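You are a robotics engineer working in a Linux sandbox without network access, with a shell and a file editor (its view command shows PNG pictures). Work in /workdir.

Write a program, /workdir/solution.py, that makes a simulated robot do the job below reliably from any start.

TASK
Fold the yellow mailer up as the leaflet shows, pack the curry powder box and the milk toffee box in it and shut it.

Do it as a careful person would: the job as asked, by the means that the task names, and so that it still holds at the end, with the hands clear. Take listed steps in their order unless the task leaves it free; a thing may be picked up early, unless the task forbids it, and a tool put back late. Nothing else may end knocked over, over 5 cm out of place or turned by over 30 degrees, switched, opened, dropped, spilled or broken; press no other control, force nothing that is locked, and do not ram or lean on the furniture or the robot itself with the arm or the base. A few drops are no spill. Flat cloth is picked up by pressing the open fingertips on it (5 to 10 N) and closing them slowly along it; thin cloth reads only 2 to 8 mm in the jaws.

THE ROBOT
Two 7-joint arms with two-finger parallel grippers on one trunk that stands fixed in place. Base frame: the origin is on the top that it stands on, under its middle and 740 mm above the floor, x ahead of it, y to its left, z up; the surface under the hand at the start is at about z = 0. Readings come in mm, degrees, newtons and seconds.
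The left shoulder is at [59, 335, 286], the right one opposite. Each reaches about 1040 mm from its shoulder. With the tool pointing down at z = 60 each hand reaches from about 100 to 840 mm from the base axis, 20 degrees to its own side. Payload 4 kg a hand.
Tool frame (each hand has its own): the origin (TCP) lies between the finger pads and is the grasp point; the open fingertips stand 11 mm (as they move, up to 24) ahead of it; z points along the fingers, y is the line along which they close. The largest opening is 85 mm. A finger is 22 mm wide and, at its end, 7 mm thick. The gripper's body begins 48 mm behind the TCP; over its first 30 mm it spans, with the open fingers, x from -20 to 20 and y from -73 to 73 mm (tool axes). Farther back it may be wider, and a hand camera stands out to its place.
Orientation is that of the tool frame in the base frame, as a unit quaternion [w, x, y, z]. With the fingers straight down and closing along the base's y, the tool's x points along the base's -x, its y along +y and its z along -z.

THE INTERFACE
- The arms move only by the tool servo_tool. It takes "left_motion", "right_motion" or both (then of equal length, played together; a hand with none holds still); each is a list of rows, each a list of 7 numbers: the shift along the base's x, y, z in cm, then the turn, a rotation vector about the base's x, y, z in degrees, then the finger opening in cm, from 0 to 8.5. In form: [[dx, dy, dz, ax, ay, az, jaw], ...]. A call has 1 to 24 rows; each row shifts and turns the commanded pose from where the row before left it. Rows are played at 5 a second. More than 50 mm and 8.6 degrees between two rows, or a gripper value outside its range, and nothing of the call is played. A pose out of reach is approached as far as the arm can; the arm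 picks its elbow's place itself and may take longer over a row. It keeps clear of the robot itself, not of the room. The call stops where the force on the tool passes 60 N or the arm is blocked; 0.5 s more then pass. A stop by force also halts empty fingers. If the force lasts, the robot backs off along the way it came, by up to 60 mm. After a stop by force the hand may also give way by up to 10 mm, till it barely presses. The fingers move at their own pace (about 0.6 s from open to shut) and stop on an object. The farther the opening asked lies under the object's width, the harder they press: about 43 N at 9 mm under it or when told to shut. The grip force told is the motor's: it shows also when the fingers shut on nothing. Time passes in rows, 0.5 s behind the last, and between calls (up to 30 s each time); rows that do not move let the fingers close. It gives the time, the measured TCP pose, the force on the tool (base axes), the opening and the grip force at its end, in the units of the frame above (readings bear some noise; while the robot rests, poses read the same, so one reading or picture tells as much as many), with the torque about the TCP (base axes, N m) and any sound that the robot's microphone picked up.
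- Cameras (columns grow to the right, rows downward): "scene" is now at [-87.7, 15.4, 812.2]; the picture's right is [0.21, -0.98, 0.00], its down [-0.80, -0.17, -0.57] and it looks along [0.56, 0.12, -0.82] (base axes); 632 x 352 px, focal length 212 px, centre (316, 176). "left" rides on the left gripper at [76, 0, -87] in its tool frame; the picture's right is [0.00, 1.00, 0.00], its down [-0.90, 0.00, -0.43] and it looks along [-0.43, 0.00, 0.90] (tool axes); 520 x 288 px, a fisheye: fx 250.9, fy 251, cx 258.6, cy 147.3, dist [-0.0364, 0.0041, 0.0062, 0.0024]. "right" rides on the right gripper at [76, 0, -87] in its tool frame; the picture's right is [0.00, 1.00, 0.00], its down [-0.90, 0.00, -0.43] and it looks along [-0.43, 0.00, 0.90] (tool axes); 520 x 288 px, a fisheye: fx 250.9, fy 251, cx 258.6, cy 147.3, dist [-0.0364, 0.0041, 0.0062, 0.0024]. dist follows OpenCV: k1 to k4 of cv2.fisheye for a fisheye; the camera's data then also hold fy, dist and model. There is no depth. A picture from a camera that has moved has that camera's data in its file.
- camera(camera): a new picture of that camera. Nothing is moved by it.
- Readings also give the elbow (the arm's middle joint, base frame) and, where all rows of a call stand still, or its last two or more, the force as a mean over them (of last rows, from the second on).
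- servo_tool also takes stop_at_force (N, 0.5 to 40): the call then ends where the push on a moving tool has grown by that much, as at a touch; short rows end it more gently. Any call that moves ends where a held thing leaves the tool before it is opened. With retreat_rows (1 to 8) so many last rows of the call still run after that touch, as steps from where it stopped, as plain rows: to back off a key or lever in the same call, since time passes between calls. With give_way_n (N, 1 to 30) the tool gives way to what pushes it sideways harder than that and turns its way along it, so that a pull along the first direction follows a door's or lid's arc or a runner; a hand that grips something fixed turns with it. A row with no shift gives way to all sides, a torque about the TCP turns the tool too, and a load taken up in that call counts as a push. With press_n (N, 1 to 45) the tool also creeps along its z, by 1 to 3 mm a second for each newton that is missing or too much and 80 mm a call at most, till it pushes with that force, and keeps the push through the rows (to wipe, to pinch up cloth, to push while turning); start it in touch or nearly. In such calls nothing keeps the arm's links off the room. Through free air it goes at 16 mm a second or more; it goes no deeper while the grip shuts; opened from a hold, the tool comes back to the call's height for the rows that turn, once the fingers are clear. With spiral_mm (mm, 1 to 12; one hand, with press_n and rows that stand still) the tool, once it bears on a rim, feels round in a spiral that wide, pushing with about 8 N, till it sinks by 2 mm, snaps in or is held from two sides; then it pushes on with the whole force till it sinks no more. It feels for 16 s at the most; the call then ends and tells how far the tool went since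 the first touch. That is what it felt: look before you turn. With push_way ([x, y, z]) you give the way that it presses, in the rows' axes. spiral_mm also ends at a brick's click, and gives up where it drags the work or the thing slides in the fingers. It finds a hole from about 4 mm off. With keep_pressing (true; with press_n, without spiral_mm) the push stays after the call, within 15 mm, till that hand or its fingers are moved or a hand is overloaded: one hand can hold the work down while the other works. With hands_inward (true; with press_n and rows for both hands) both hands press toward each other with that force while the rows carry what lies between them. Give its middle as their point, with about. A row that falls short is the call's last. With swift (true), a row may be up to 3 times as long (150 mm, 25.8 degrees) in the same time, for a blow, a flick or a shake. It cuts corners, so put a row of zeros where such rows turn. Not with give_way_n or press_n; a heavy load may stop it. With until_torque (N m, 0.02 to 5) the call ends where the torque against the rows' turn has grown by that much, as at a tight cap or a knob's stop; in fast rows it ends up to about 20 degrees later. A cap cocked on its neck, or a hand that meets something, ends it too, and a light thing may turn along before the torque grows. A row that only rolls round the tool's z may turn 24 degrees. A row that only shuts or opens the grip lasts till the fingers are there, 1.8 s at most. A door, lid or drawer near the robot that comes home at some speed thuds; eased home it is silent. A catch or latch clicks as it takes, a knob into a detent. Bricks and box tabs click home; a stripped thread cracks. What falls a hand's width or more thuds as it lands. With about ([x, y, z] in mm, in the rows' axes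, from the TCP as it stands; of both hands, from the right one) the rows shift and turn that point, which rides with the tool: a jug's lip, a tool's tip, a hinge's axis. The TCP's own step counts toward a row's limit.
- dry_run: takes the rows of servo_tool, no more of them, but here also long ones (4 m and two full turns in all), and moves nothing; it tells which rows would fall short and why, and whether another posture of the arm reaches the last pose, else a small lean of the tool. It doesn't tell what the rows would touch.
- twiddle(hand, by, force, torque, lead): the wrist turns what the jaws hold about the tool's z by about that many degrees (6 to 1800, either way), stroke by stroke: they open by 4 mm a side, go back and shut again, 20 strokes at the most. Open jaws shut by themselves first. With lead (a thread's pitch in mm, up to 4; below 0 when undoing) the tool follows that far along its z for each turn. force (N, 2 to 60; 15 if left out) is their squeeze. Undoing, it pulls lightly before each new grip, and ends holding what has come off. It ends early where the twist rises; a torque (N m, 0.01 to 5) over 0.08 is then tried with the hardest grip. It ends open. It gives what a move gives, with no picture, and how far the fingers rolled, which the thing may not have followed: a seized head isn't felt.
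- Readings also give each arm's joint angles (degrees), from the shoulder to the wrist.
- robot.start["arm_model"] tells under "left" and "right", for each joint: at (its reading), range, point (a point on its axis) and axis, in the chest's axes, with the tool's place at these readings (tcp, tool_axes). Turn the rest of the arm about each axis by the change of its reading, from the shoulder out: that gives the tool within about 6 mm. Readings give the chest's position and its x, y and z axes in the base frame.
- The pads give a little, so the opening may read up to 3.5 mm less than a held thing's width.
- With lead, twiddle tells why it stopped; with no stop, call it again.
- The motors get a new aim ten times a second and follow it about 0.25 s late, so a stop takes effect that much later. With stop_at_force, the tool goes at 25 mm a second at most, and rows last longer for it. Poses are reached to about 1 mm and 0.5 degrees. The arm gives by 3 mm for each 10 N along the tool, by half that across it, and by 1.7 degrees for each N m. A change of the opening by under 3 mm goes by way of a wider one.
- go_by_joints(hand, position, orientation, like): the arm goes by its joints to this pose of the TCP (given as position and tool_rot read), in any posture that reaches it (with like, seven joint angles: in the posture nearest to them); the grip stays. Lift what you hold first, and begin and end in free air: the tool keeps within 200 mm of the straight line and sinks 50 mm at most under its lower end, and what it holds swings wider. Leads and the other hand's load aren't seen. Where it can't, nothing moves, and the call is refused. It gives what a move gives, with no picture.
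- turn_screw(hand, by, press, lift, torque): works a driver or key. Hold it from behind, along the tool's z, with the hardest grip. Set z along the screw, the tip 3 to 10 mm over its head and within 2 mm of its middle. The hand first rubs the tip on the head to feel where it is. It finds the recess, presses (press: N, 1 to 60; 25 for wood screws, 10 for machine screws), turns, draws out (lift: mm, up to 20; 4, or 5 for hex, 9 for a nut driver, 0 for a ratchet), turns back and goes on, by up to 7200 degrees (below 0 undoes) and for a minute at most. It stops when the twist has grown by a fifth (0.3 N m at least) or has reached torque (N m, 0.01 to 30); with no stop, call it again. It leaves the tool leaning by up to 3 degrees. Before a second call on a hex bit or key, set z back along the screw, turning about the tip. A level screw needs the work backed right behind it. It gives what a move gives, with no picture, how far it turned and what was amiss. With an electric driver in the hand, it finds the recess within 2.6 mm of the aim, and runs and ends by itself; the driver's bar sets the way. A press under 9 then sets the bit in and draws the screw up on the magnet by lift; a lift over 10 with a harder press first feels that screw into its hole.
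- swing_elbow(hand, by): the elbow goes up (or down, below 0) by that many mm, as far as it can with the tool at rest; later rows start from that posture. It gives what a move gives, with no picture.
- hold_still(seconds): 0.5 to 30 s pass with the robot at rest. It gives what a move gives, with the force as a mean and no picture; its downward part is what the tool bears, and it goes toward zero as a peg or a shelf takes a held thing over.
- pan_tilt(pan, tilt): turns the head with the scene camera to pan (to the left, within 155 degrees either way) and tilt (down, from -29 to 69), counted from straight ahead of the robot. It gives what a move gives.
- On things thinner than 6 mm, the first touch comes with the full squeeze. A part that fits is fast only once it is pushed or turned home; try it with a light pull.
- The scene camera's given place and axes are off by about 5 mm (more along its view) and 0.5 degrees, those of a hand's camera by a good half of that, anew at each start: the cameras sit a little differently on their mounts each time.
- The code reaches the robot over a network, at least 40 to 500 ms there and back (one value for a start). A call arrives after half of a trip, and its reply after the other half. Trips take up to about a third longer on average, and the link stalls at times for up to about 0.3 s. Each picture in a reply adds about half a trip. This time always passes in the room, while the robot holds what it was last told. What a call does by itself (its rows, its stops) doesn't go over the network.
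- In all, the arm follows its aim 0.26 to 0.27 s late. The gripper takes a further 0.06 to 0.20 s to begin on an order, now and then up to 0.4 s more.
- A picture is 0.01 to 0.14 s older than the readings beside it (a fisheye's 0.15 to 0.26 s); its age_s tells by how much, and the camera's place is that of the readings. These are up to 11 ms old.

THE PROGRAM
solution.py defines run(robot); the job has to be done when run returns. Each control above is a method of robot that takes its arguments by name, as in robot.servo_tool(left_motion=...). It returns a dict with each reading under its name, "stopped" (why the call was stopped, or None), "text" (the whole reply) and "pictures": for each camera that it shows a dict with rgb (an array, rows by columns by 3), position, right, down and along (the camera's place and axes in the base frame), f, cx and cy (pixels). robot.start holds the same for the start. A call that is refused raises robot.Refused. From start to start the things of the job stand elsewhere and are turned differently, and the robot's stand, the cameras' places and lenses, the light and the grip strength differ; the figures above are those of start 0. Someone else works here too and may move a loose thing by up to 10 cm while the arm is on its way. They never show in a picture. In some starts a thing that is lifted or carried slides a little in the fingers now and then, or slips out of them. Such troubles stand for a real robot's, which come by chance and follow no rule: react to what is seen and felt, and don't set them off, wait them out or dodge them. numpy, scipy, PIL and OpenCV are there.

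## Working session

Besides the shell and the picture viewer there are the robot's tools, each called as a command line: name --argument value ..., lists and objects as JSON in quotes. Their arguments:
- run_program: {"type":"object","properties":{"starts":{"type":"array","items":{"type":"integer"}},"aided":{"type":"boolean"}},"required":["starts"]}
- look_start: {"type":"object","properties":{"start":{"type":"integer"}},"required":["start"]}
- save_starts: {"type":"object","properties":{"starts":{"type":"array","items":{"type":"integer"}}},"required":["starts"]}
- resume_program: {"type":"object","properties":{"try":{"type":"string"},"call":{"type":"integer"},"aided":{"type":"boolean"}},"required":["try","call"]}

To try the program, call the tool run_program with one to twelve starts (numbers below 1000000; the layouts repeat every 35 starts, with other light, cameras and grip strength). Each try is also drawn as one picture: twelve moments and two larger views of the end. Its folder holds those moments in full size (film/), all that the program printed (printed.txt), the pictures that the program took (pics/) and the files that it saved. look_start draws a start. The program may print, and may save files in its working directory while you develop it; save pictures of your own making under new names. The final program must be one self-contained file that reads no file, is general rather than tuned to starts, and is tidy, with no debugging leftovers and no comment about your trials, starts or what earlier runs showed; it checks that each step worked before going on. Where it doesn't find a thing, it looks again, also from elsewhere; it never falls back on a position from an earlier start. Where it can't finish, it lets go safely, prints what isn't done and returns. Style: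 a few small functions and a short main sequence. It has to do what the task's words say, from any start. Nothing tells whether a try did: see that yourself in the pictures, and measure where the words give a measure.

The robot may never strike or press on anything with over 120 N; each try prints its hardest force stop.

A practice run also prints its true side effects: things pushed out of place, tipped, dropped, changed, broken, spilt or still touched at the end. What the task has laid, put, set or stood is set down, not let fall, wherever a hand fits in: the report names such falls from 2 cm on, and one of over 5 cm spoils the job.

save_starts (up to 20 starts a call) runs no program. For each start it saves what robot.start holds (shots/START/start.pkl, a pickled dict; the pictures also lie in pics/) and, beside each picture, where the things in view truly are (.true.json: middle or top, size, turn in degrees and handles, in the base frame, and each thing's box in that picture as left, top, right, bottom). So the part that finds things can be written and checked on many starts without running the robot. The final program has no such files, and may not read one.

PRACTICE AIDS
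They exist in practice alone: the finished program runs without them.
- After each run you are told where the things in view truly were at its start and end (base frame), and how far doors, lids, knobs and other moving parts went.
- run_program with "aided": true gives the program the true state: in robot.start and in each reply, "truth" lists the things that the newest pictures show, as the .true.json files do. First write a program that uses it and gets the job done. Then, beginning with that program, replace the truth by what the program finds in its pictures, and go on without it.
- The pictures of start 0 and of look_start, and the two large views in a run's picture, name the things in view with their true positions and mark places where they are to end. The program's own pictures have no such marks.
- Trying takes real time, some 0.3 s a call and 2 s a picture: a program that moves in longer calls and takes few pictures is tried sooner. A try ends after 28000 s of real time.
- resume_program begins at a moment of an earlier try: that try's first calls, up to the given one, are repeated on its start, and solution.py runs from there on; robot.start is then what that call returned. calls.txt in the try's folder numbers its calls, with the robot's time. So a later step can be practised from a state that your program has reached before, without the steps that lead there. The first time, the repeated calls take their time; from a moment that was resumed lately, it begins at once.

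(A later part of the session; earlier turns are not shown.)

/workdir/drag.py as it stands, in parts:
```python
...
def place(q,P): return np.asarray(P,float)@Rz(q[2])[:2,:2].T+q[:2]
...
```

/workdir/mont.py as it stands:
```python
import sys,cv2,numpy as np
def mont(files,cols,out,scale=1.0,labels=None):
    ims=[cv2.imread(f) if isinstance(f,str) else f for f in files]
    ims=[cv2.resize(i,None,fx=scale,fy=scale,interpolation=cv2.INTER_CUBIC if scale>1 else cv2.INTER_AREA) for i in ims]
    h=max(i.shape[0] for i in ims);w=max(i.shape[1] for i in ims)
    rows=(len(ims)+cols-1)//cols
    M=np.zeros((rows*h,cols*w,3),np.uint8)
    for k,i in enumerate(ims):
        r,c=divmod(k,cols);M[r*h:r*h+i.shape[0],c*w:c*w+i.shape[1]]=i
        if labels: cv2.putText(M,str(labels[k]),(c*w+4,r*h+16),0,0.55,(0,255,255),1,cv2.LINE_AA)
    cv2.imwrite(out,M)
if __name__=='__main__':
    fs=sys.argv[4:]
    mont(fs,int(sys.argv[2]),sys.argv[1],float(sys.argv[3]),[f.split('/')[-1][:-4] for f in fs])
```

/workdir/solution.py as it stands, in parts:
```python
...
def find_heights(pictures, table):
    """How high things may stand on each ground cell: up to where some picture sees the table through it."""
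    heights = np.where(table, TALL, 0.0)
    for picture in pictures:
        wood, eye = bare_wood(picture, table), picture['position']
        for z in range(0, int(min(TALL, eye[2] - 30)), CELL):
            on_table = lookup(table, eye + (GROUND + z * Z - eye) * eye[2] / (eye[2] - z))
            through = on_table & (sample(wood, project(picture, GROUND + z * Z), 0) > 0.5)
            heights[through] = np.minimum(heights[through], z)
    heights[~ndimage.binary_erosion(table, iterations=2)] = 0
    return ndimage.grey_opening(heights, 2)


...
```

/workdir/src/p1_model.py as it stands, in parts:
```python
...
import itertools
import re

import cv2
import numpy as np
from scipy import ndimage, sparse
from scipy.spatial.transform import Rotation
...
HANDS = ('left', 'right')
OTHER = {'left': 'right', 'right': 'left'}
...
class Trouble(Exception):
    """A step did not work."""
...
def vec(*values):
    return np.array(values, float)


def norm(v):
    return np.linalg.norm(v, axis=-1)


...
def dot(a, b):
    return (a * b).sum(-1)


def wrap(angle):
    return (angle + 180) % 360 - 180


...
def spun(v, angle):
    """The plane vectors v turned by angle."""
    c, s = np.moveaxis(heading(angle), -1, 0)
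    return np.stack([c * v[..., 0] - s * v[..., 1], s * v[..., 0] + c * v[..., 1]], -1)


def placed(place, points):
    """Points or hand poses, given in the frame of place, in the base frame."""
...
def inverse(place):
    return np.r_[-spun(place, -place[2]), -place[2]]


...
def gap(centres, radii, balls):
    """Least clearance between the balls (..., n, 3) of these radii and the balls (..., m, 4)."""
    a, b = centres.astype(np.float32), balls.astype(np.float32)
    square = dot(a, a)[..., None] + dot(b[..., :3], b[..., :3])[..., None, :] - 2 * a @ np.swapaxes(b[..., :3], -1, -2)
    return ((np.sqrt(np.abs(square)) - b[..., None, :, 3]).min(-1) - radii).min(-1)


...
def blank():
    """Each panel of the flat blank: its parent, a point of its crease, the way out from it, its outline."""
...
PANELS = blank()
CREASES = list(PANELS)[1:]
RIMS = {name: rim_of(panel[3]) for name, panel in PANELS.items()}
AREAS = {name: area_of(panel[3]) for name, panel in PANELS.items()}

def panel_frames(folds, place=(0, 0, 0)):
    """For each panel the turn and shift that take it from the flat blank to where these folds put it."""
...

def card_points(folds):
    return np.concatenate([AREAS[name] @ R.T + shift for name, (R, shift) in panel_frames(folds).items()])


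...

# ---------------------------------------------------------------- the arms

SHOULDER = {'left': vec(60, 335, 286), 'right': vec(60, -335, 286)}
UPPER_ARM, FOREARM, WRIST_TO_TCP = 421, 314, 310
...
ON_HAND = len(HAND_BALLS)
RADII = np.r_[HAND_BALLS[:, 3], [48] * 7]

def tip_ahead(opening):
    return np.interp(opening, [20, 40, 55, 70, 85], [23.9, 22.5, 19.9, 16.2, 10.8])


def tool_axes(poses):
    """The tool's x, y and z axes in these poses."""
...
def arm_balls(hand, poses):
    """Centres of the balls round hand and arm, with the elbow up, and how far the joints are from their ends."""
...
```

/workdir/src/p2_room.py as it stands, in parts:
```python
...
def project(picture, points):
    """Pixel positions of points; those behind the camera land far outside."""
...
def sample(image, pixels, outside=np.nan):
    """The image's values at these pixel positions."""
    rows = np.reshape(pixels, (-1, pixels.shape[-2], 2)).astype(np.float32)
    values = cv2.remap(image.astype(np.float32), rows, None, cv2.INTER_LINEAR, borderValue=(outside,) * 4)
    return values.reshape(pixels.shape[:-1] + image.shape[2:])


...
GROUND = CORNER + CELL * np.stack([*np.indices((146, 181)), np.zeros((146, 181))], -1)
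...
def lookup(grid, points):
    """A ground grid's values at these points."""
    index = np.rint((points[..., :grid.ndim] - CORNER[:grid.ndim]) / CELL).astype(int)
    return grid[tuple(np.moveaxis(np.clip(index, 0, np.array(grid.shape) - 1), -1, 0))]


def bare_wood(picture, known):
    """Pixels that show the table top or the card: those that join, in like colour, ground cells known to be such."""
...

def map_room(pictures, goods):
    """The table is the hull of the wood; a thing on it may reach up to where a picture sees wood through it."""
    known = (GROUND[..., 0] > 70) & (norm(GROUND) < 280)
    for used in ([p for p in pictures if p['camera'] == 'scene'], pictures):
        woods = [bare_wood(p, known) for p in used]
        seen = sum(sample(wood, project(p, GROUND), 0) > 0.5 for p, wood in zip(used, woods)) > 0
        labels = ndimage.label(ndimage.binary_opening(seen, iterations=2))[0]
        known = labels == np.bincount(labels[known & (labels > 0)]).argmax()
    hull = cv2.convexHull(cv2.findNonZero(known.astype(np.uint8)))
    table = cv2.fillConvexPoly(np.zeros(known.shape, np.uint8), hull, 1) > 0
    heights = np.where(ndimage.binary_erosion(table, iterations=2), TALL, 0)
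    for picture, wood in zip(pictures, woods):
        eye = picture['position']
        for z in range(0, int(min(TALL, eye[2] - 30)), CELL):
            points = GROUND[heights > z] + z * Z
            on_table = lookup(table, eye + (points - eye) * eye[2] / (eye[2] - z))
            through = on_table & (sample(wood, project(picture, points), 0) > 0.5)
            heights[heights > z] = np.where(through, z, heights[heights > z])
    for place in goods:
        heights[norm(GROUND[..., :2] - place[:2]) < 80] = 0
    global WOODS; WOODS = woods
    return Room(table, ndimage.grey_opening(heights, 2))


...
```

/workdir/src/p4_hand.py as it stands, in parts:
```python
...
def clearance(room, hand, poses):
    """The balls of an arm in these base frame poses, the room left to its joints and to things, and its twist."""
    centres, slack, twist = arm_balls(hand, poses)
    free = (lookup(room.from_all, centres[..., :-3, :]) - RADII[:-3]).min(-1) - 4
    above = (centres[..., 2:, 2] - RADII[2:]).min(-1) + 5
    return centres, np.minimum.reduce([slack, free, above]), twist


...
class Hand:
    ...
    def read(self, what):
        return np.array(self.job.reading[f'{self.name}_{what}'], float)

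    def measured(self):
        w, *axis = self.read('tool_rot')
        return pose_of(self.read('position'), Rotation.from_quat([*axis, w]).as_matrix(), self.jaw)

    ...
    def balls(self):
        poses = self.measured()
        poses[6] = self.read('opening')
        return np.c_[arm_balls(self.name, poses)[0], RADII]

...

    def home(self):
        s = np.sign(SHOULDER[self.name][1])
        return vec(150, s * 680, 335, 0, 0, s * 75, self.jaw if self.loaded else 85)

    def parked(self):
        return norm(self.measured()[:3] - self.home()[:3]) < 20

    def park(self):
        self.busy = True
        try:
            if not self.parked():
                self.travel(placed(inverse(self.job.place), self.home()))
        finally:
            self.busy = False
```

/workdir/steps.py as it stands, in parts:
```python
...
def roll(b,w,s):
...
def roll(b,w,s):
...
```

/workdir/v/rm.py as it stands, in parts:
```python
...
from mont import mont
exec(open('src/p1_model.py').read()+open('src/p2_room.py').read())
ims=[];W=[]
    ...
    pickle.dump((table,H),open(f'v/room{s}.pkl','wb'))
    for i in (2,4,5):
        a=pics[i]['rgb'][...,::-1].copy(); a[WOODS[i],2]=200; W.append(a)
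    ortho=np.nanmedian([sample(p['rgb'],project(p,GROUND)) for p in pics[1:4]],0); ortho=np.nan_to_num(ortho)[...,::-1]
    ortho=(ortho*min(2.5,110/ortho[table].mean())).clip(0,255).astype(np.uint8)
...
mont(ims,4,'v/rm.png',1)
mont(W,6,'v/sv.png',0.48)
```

View /workdir/v/a.png

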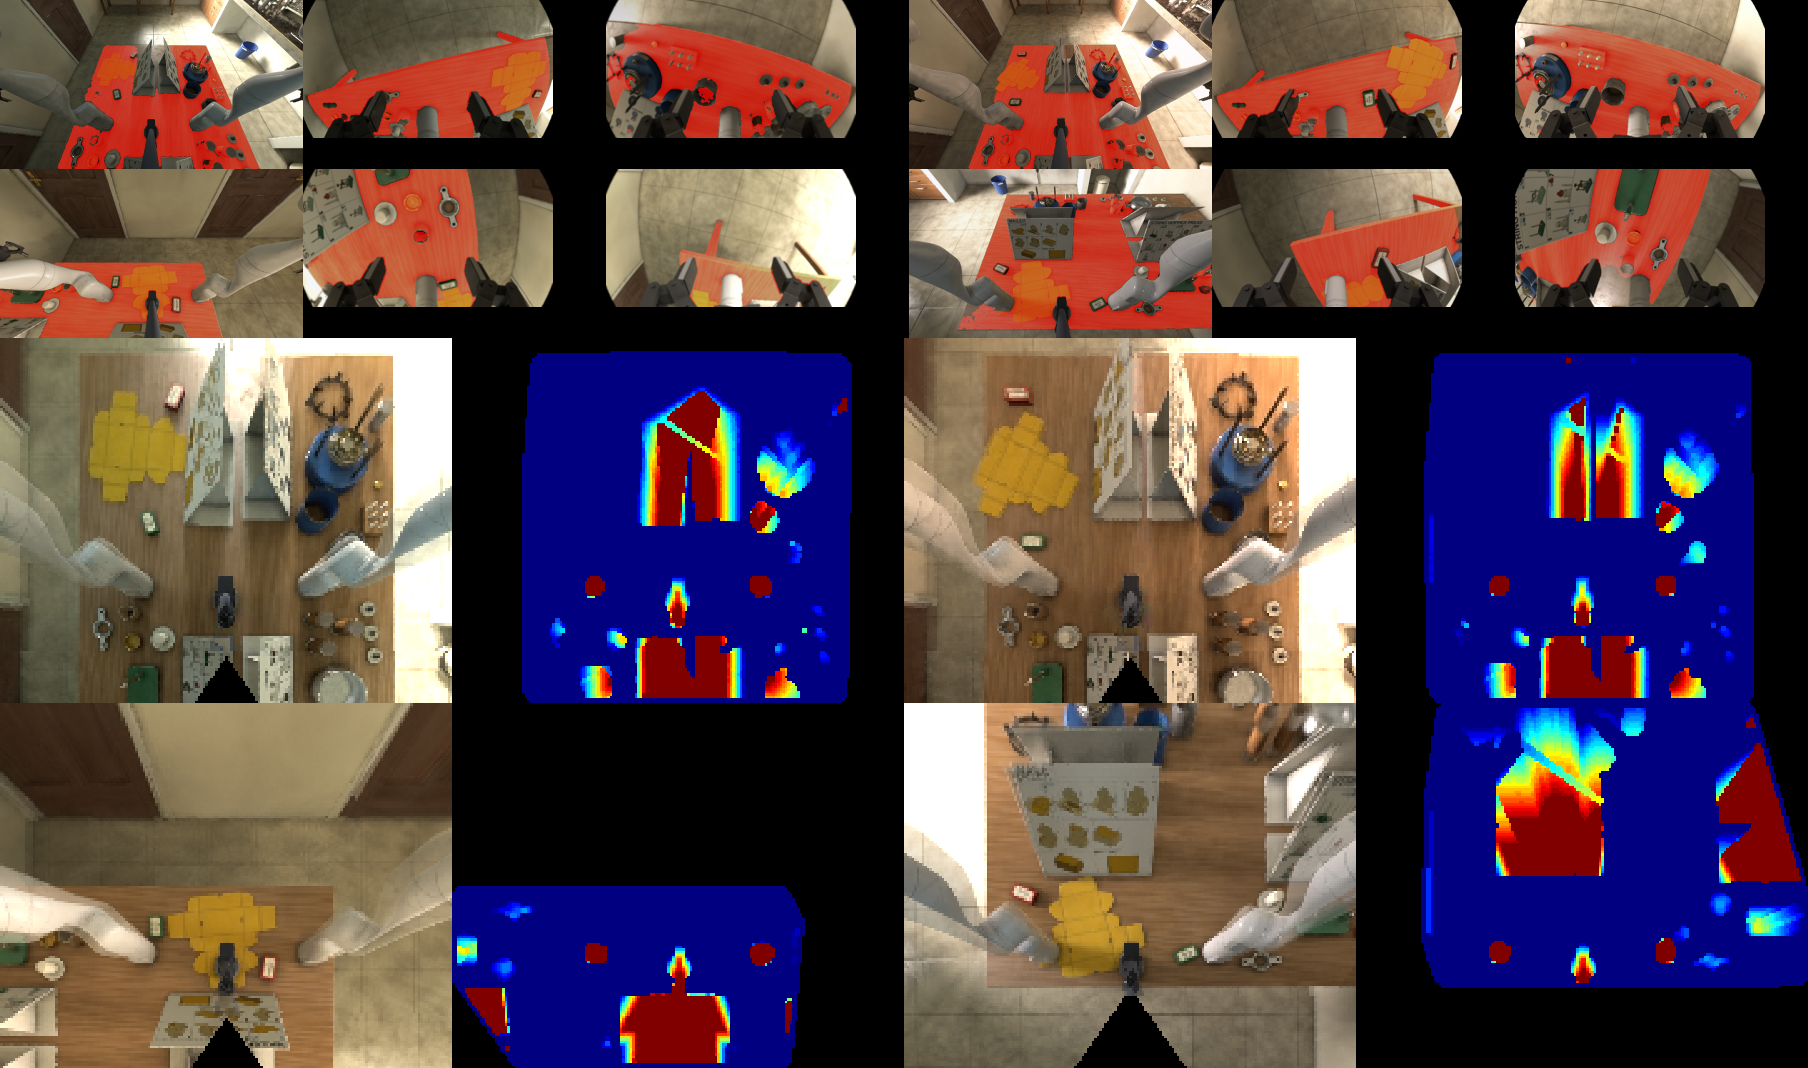

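```bash
cd /workdir; python - <<'EOF'
s=open('src/p2_room.py').read()
a=s.index('def map_room'); b=s.index('    heights = np.where(ndimage.binary_erosion')
s=s[:a]+'''def map_room(pictures, goods):
    """The table is the hull of the wood; a thing on it may reach up to where a picture sees wood through it."""
    near = (GROUND[..., 0] > 70) & (norm(GROUND) < 280)
    seen = sum(sample(bare_wood(p, near), project(p, GROUND), 0) > 0.5 for p in pictures if p['camera'] == 'scene')
    labels = ndimage.label(ndimage.binary_opening(seen > 0, iterations=2))[0]
    known = labels == np.bincount(labels[near & (labels > 0)]).argmax()
    hull = cv2.convexHull(cv2.findNonZero(known.astype(np.uint8)))
    table = cv2.fillConvexPoly(np.zeros(known.shape, np.uint8), hull, 1) > 0
'''+s[b:]
s=s.replace('''    for picture, wood in zip(pictures, woods):
        eye = picture['position']''','''    for picture in pictures:
        wood, eye = bare_wood(picture, known), picture['position']''').replace("    global WOODS; WOODS = woods\n","")
open('src/p2_room.py','w').write(s)
s=open('v/rm.py').read()
s=s.replace("""    for i in (2,4,5):
        a=pics[i]['rgb'][...,::-1].copy(); a[WOODS[i],2]=200; W.append(a)
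""","").replace("mont(W,6,'v/sv.png',0.48)\n","")
open('v/rm.py','w').write(s)

s=open('src/p1_model.py').read()
a=s.index('def card_points'); b=s.index('# ---------------------------------------------------------------- the arms')
s=s[:a]+'''def card_points(folds, panels=PANELS):
    frames = panel_frames(folds)
    return np.concatenate([AREAS[name] @ frames[name][0].T + frames[name][1] for name in panels])


def card_balls(folds, panels=PANELS):
    """The parts of the card that stand up, as small balls."""
    points = card_points(folds, panels)
    points = np.r_[points[points[:, 2] > 12], [(0, 0, -99)]]
    return np.c_[points, np.full(len(points), 3.0)]


def card_rim(folds):
    """A few points round each panel."""
    return np.concatenate([RIMS[name][0][::6] @ R.T + shift for name, (R, shift) in panel_frames(folds).items()])


'''+s[b:]
s=s.replace("CREASES = list(PANELS)[1:]\n","CREASES = list(PANELS)[1:]\nLID = ['lid', 'tuck', ('wing', 1), ('wing', -1)]\n")
s=s.replace("import re\n","import re\nfrom collections import namedtuple\n").replace("from scipy import ndimage, sparse","from scipy import ndimage")
s=s.replace('''def tip_ahead(opening):''','''def at(x, y, z, lean_x=0, lean_y=0, camera=0, jaw=0):
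    return vec(x, y, z, lean_x, lean_y, camera, jaw)


def home(hand, jaw=85):
    s = np.sign(SHOULDER[hand][1])
    return at(150, s * 680, 335, camera=s * 75, jaw=jaw)


def tip_ahead(opening):''')
open('src/p1_model.py','w').write(s)

s=open('src/p4_hand.py').read()
a=s.index('    def home(self)')
s=s[:a]+'''    def parked(self):
        return norm(self.measured()[:3] - home(self.name)[:3]) < 20

    def park(self):
        self.busy = True
        try:
            if not self.parked():
                self.travel(placed(inverse(self.job.place), home(self.name, self.jaw if self.loaded else 85)))
        finally:
            self.busy = False
'''
open('src/p4_hand.py','w').write(s)
EOF
python -W ignore v/rm.py
cat > src/p5_plan.py <<'EOF'


# ---------------------------------------------------------------- where to work

PARKED = {hand: np.c_[arm_balls(hand, home(hand))[0], RADII] for hand in HANDS}
ARM_MARGIN = 16  # the robot keeps its arms this far apart
BASE_CORNERS = vec((80, 45, 0), (-80, 45, 0), (80, -45, 0), (-80, -45, 0))
GRID_STEP = vec(20, 20, 15)
GRID = vec(-40, -540, 0) + GRID_STEP * np.moveaxis(np.indices((36, 56, 24)), 0, -1)
NEIGHBOURS = [n for n in itertools.product((-1, 0, 1), repeat=3) if any(n)]
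TOO_TIGHT = 3000

Station = namedtuple('Station', 'cost place part worker')
Scene = namedtuple('Scene', 'hold strokes')


def shortage(slack):
    return 2 * np.maximum(0, 15 - slack) ** 2


def mirrored(poses, s):
    """Poses laid out for side +1, for side s."""
    return np.array(poses, float) * (s, 1, 1, s, 1, s, 1) + (0, 0, 0, 0, 0, 90 * (1 - s), 0)


class Stroke:
    """The ways, each a row of poses and with its cost, in which a hand can do the same thing."""

    def __init__(self, ways, cost, avoid=None):
        self.ways = ways
        self.keys = ways[:, np.unique(np.linspace(0, ways.shape[1] - 1, 4).round().astype(int))]
        self.cost = np.array(cost, float)
        if avoid is not None:
            hand = arm_balls('left', self.keys)[0][..., 2:ON_HAND, :]
            self.cost += shortage(np.array([gap(h, RADII[2:ON_HAND], avoid) for h in hand]) + 8).max(-1) / 2

    def own_cost(self, room, hand, place):
        centres, slack, twist = clearance(room, hand, placed(place, self.keys))
        return self.cost + (shortage(slack) + np.maximum(0, np.abs(twist) - 120) ** 2 / 4).max(-1), centres

    def best(self, room, hand, place, others):
        """The way that keeps clear best: its cost, its cost without the other arm, its poses, the arm's balls."""
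        own, centres = self.own_cost(room, hand, place)
        few = np.argsort(own)[:50]
        cost = own[few] + shortage(gap(centres[few], RADII, others) - ARM_MARGIN).max(-1)
        i = few[cost.argmin()]
        return cost.min(), own[i], self.ways[i], np.concatenate([np.c_[c, RADII] for c in centres[i]])

    def reach_cost(self, hand, places):
        """A quick lower bound of the cost at many places."""
        wrists = self.keys[..., :3] - (WRIST_TO_TCP + tip_ahead(self.keys[..., 6:])) * tool_axes(self.keys)[2]
        wrists, few = np.unique(wrists.round(), axis=0, return_index=True)
        shoulder = np.c_[spun(SHOULDER[hand][:2] - places[:, :2], -places[:, 2]), np.full(len(places), 286)]
        reach = np.sqrt(dot(wrists, wrists)[..., None] + dot(shoulder, shoulder) - 2 * wrists @ shoulder.T)
        return shortage(np.minimum(reach - 252, 722 - reach)).max(1).min(0)


def stroke(s, poses, turns=(0,), give=(0, 0), avoid=None):
    """A stroke for side s, whose camera may be turned by turns and whose lean may differ by up to give."""
    steps = [np.arange(-g, g + 1, 10 if g > 15 else 5) for g in give]
    changes = np.array([(0, 0, 0, x, y, t, 0) for t in turns for x in steps[0] for y in steps[1]], float)
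    size = norm(changes[:, 3:5] / (np.array(give) + 1))
    return Stroke(mirrored(poses + changes[size <= 1, None], s), 150 * size[size <= 1] ** 2, avoid)


def arrange(room, scenes, worker, place, limit=np.inf):
    """The cost of doing these scenes at a place, and the poses chosen for their holds and strokes."""
    total, ways = 0, []
    for hold, strokes in scenes:
        others = PARKED[OTHER[worker]]
        chosen = [s.best(room, worker, place, others) for s in strokes]
        if hold and total + sum(c[1] for c in chosen) < limit:
            busy = np.concatenate([c[3] for c in chosen]) if chosen else PARKED[worker]
            _, cost, way, others = hold.best(room, OTHER[worker], place, busy)
            total, ways = total + cost, ways + [way]
            if total < limit:
                chosen = [s.best(room, worker, place, others) for s in strokes]
        total, ways = total + sum(c[0] for c in chosen), ways + [c[2] for c in chosen]
        if total >= limit:
            break
    return total, ways


def card_slack(room, places, points):
    """How much room the card has at each of the places. Flat parts pass under the robot's posts."""
    slack = lookup(room.inside, placed(places[:, None], BASE_CORNERS)).min(-1)
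    for point in points:
        slack = np.minimum(slack, lookup(room.from_things if point[2] < 6 else room.from_all, placed(places, point)))
    return slack


def mover(folds):
    """The hold by which the mailer is slid: a pinch of its front wall, or fingertips on the flat blank."""
    if folds['front'] < 50:
        return stroke(1, [at(0, 10, 3, jaw=70)], range(0, 360, 45))
    return stroke(1, [at(0, -51.5, 30)], (0, 180), (20, 0))


def spread_costs(room, place, folds):
    """A grid of places, and what it costs to slide the mailer from place to each of them."""
    start = np.rint((place - GRID[0, 0, 0]) / GRID_STEP).astype(int) % GRID.shape[:3]
    places = GRID + place - GRID[tuple(start)]
    slack = np.full(GRID.shape[:3], -99.0)
    slack[1:-1, 1:-1] = card_slack(room, places[1:-1, 1:-1].reshape(-1, 3), card_rim(folds)).reshape(34, 54, 24)
    free = slack > min(0, slack[tuple(start)]) - 6
    holds = mover(folds).keys[:, 0]
    hand_slack = [clearance(room, hand, placed(places[free], hold))[1] for hand in HANDS for hold in holds]
    toll = np.full(slack.shape, np.inf)
    toll[free] = 1 + (shortage(slack[free] - 5) + shortage(np.max(hand_slack, 0))) / 100
    cost, old = np.full(slack.shape, np.inf), None
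    cost[tuple(start)] = 0
    while not np.array_equal(cost, old):
        old = cost
        for n in NEIGHBOURS:
            cost = np.minimum(cost, np.roll(cost, n, (0, 1, 2)) + toll * norm(n * vec(7, 7, 12)))
    return places, cost


def find_path(room, start, goal, folds):
    """The places through which to slide the mailer."""
    places, cost = spread_costs(room, goal, folds)
    off = norm(np.dstack([places[..., :2] - start[:2], wrap(places[..., 2:] - start[2])][:1]) if 0 else
               np.concatenate([places[..., :2] - start[:2], 2 * wrap(places[..., 2:] - start[2])], -1))
    nodes = [np.unravel_index(np.argmin(cost + 50 * off), cost.shape)]
    while cost[nodes[-1]] > 0:
        around = [tuple(np.add(nodes[-1], n) % cost.shape) for n in NEIGHBOURS]
        nodes.append(min(around, key=cost.__getitem__))
    path = np.array([start, *(places[node] for node in nodes[1:]), goal][:max(2, len(nodes))])
    path[:, 2] = np.degrees(np.unwrap(np.radians(path[:, 2])))
    return path


def find_station(room, place, folds, layouts, hands):
    """The cheapest place to slide the mailer to, part to work on and hand to do it."""
    best = Station(TOO_TIGHT, None, None, None)
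    places, travel = spread_costs(room, place, folds)
    places, travel = places[travel < np.inf], travel[travel < np.inf]
    travel += 150 * (travel > 0)
    bounds = {}
    for part, (scenes, swept) in layouts.items():
        standing = travel + shortage(card_slack(room, places, swept))
        for worker in hands:
            jobs = [(s, worker) for scene in scenes for s in scene.strokes]
            jobs += [(scene.hold, OTHER[worker]) for scene in scenes if scene.hold]
            bounds[part, worker] = standing, standing + sum(s.reach_cost(hand, places) for s, hand in jobs)
    off = (places - place) / GRID_STEP
    wanted = (np.rint(off[:, :2]) % 2 == 0).all(-1)
    for _ in range(3):
        queue = [(bound[i], standing[i], i, key) for key, (standing, bound) in bounds.items()
                 for i in np.flatnonzero(wanted & (bound < best.cost))]
        for bound, standing, i, (part, worker) in sorted(queue, key=lambda item: item[0]):
            if bound < best.cost:
                cost = standing + arrange(room, layouts[part][0], worker, places[i], best.cost - standing)[0]
                if cost < best.cost:
                    best = Station(cost, places[i], part, worker)
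        if best.place is None:
            raise Trouble('there is no place on the table with room for the hands')
        wanted = (norm(places[:, :2] - best.place[:2]) < 30) & (np.abs(wrap(places[:, 2] - best.place[2])) < 20)
        bounds = {(best.part, best.worker): bounds[best.part, best.worker]}
    return best
EOF
python - <<'EOF'
s=open('/workdir/src/p5_plan.py').read()
s=s.replace('''    off = norm(np.dstack([places[..., :2] - start[:2], wrap(places[..., 2:] - start[2])][:1]) if 0 else
               np.concatenate([places[..., :2] - start[:2], 2 * wrap(places[..., 2:] - start[2])], -1))
''','''    off = norm(places[..., :2] - start[:2]) + 2 * np.abs(wrap(places[..., 2] - start[2]))
''')
open('/workdir/src/p5_plan.py','w').write(s)
EOF
```

```text
2.214693307876587
1.551384687423706
1.6920733451843262
1.9952917098999023
```

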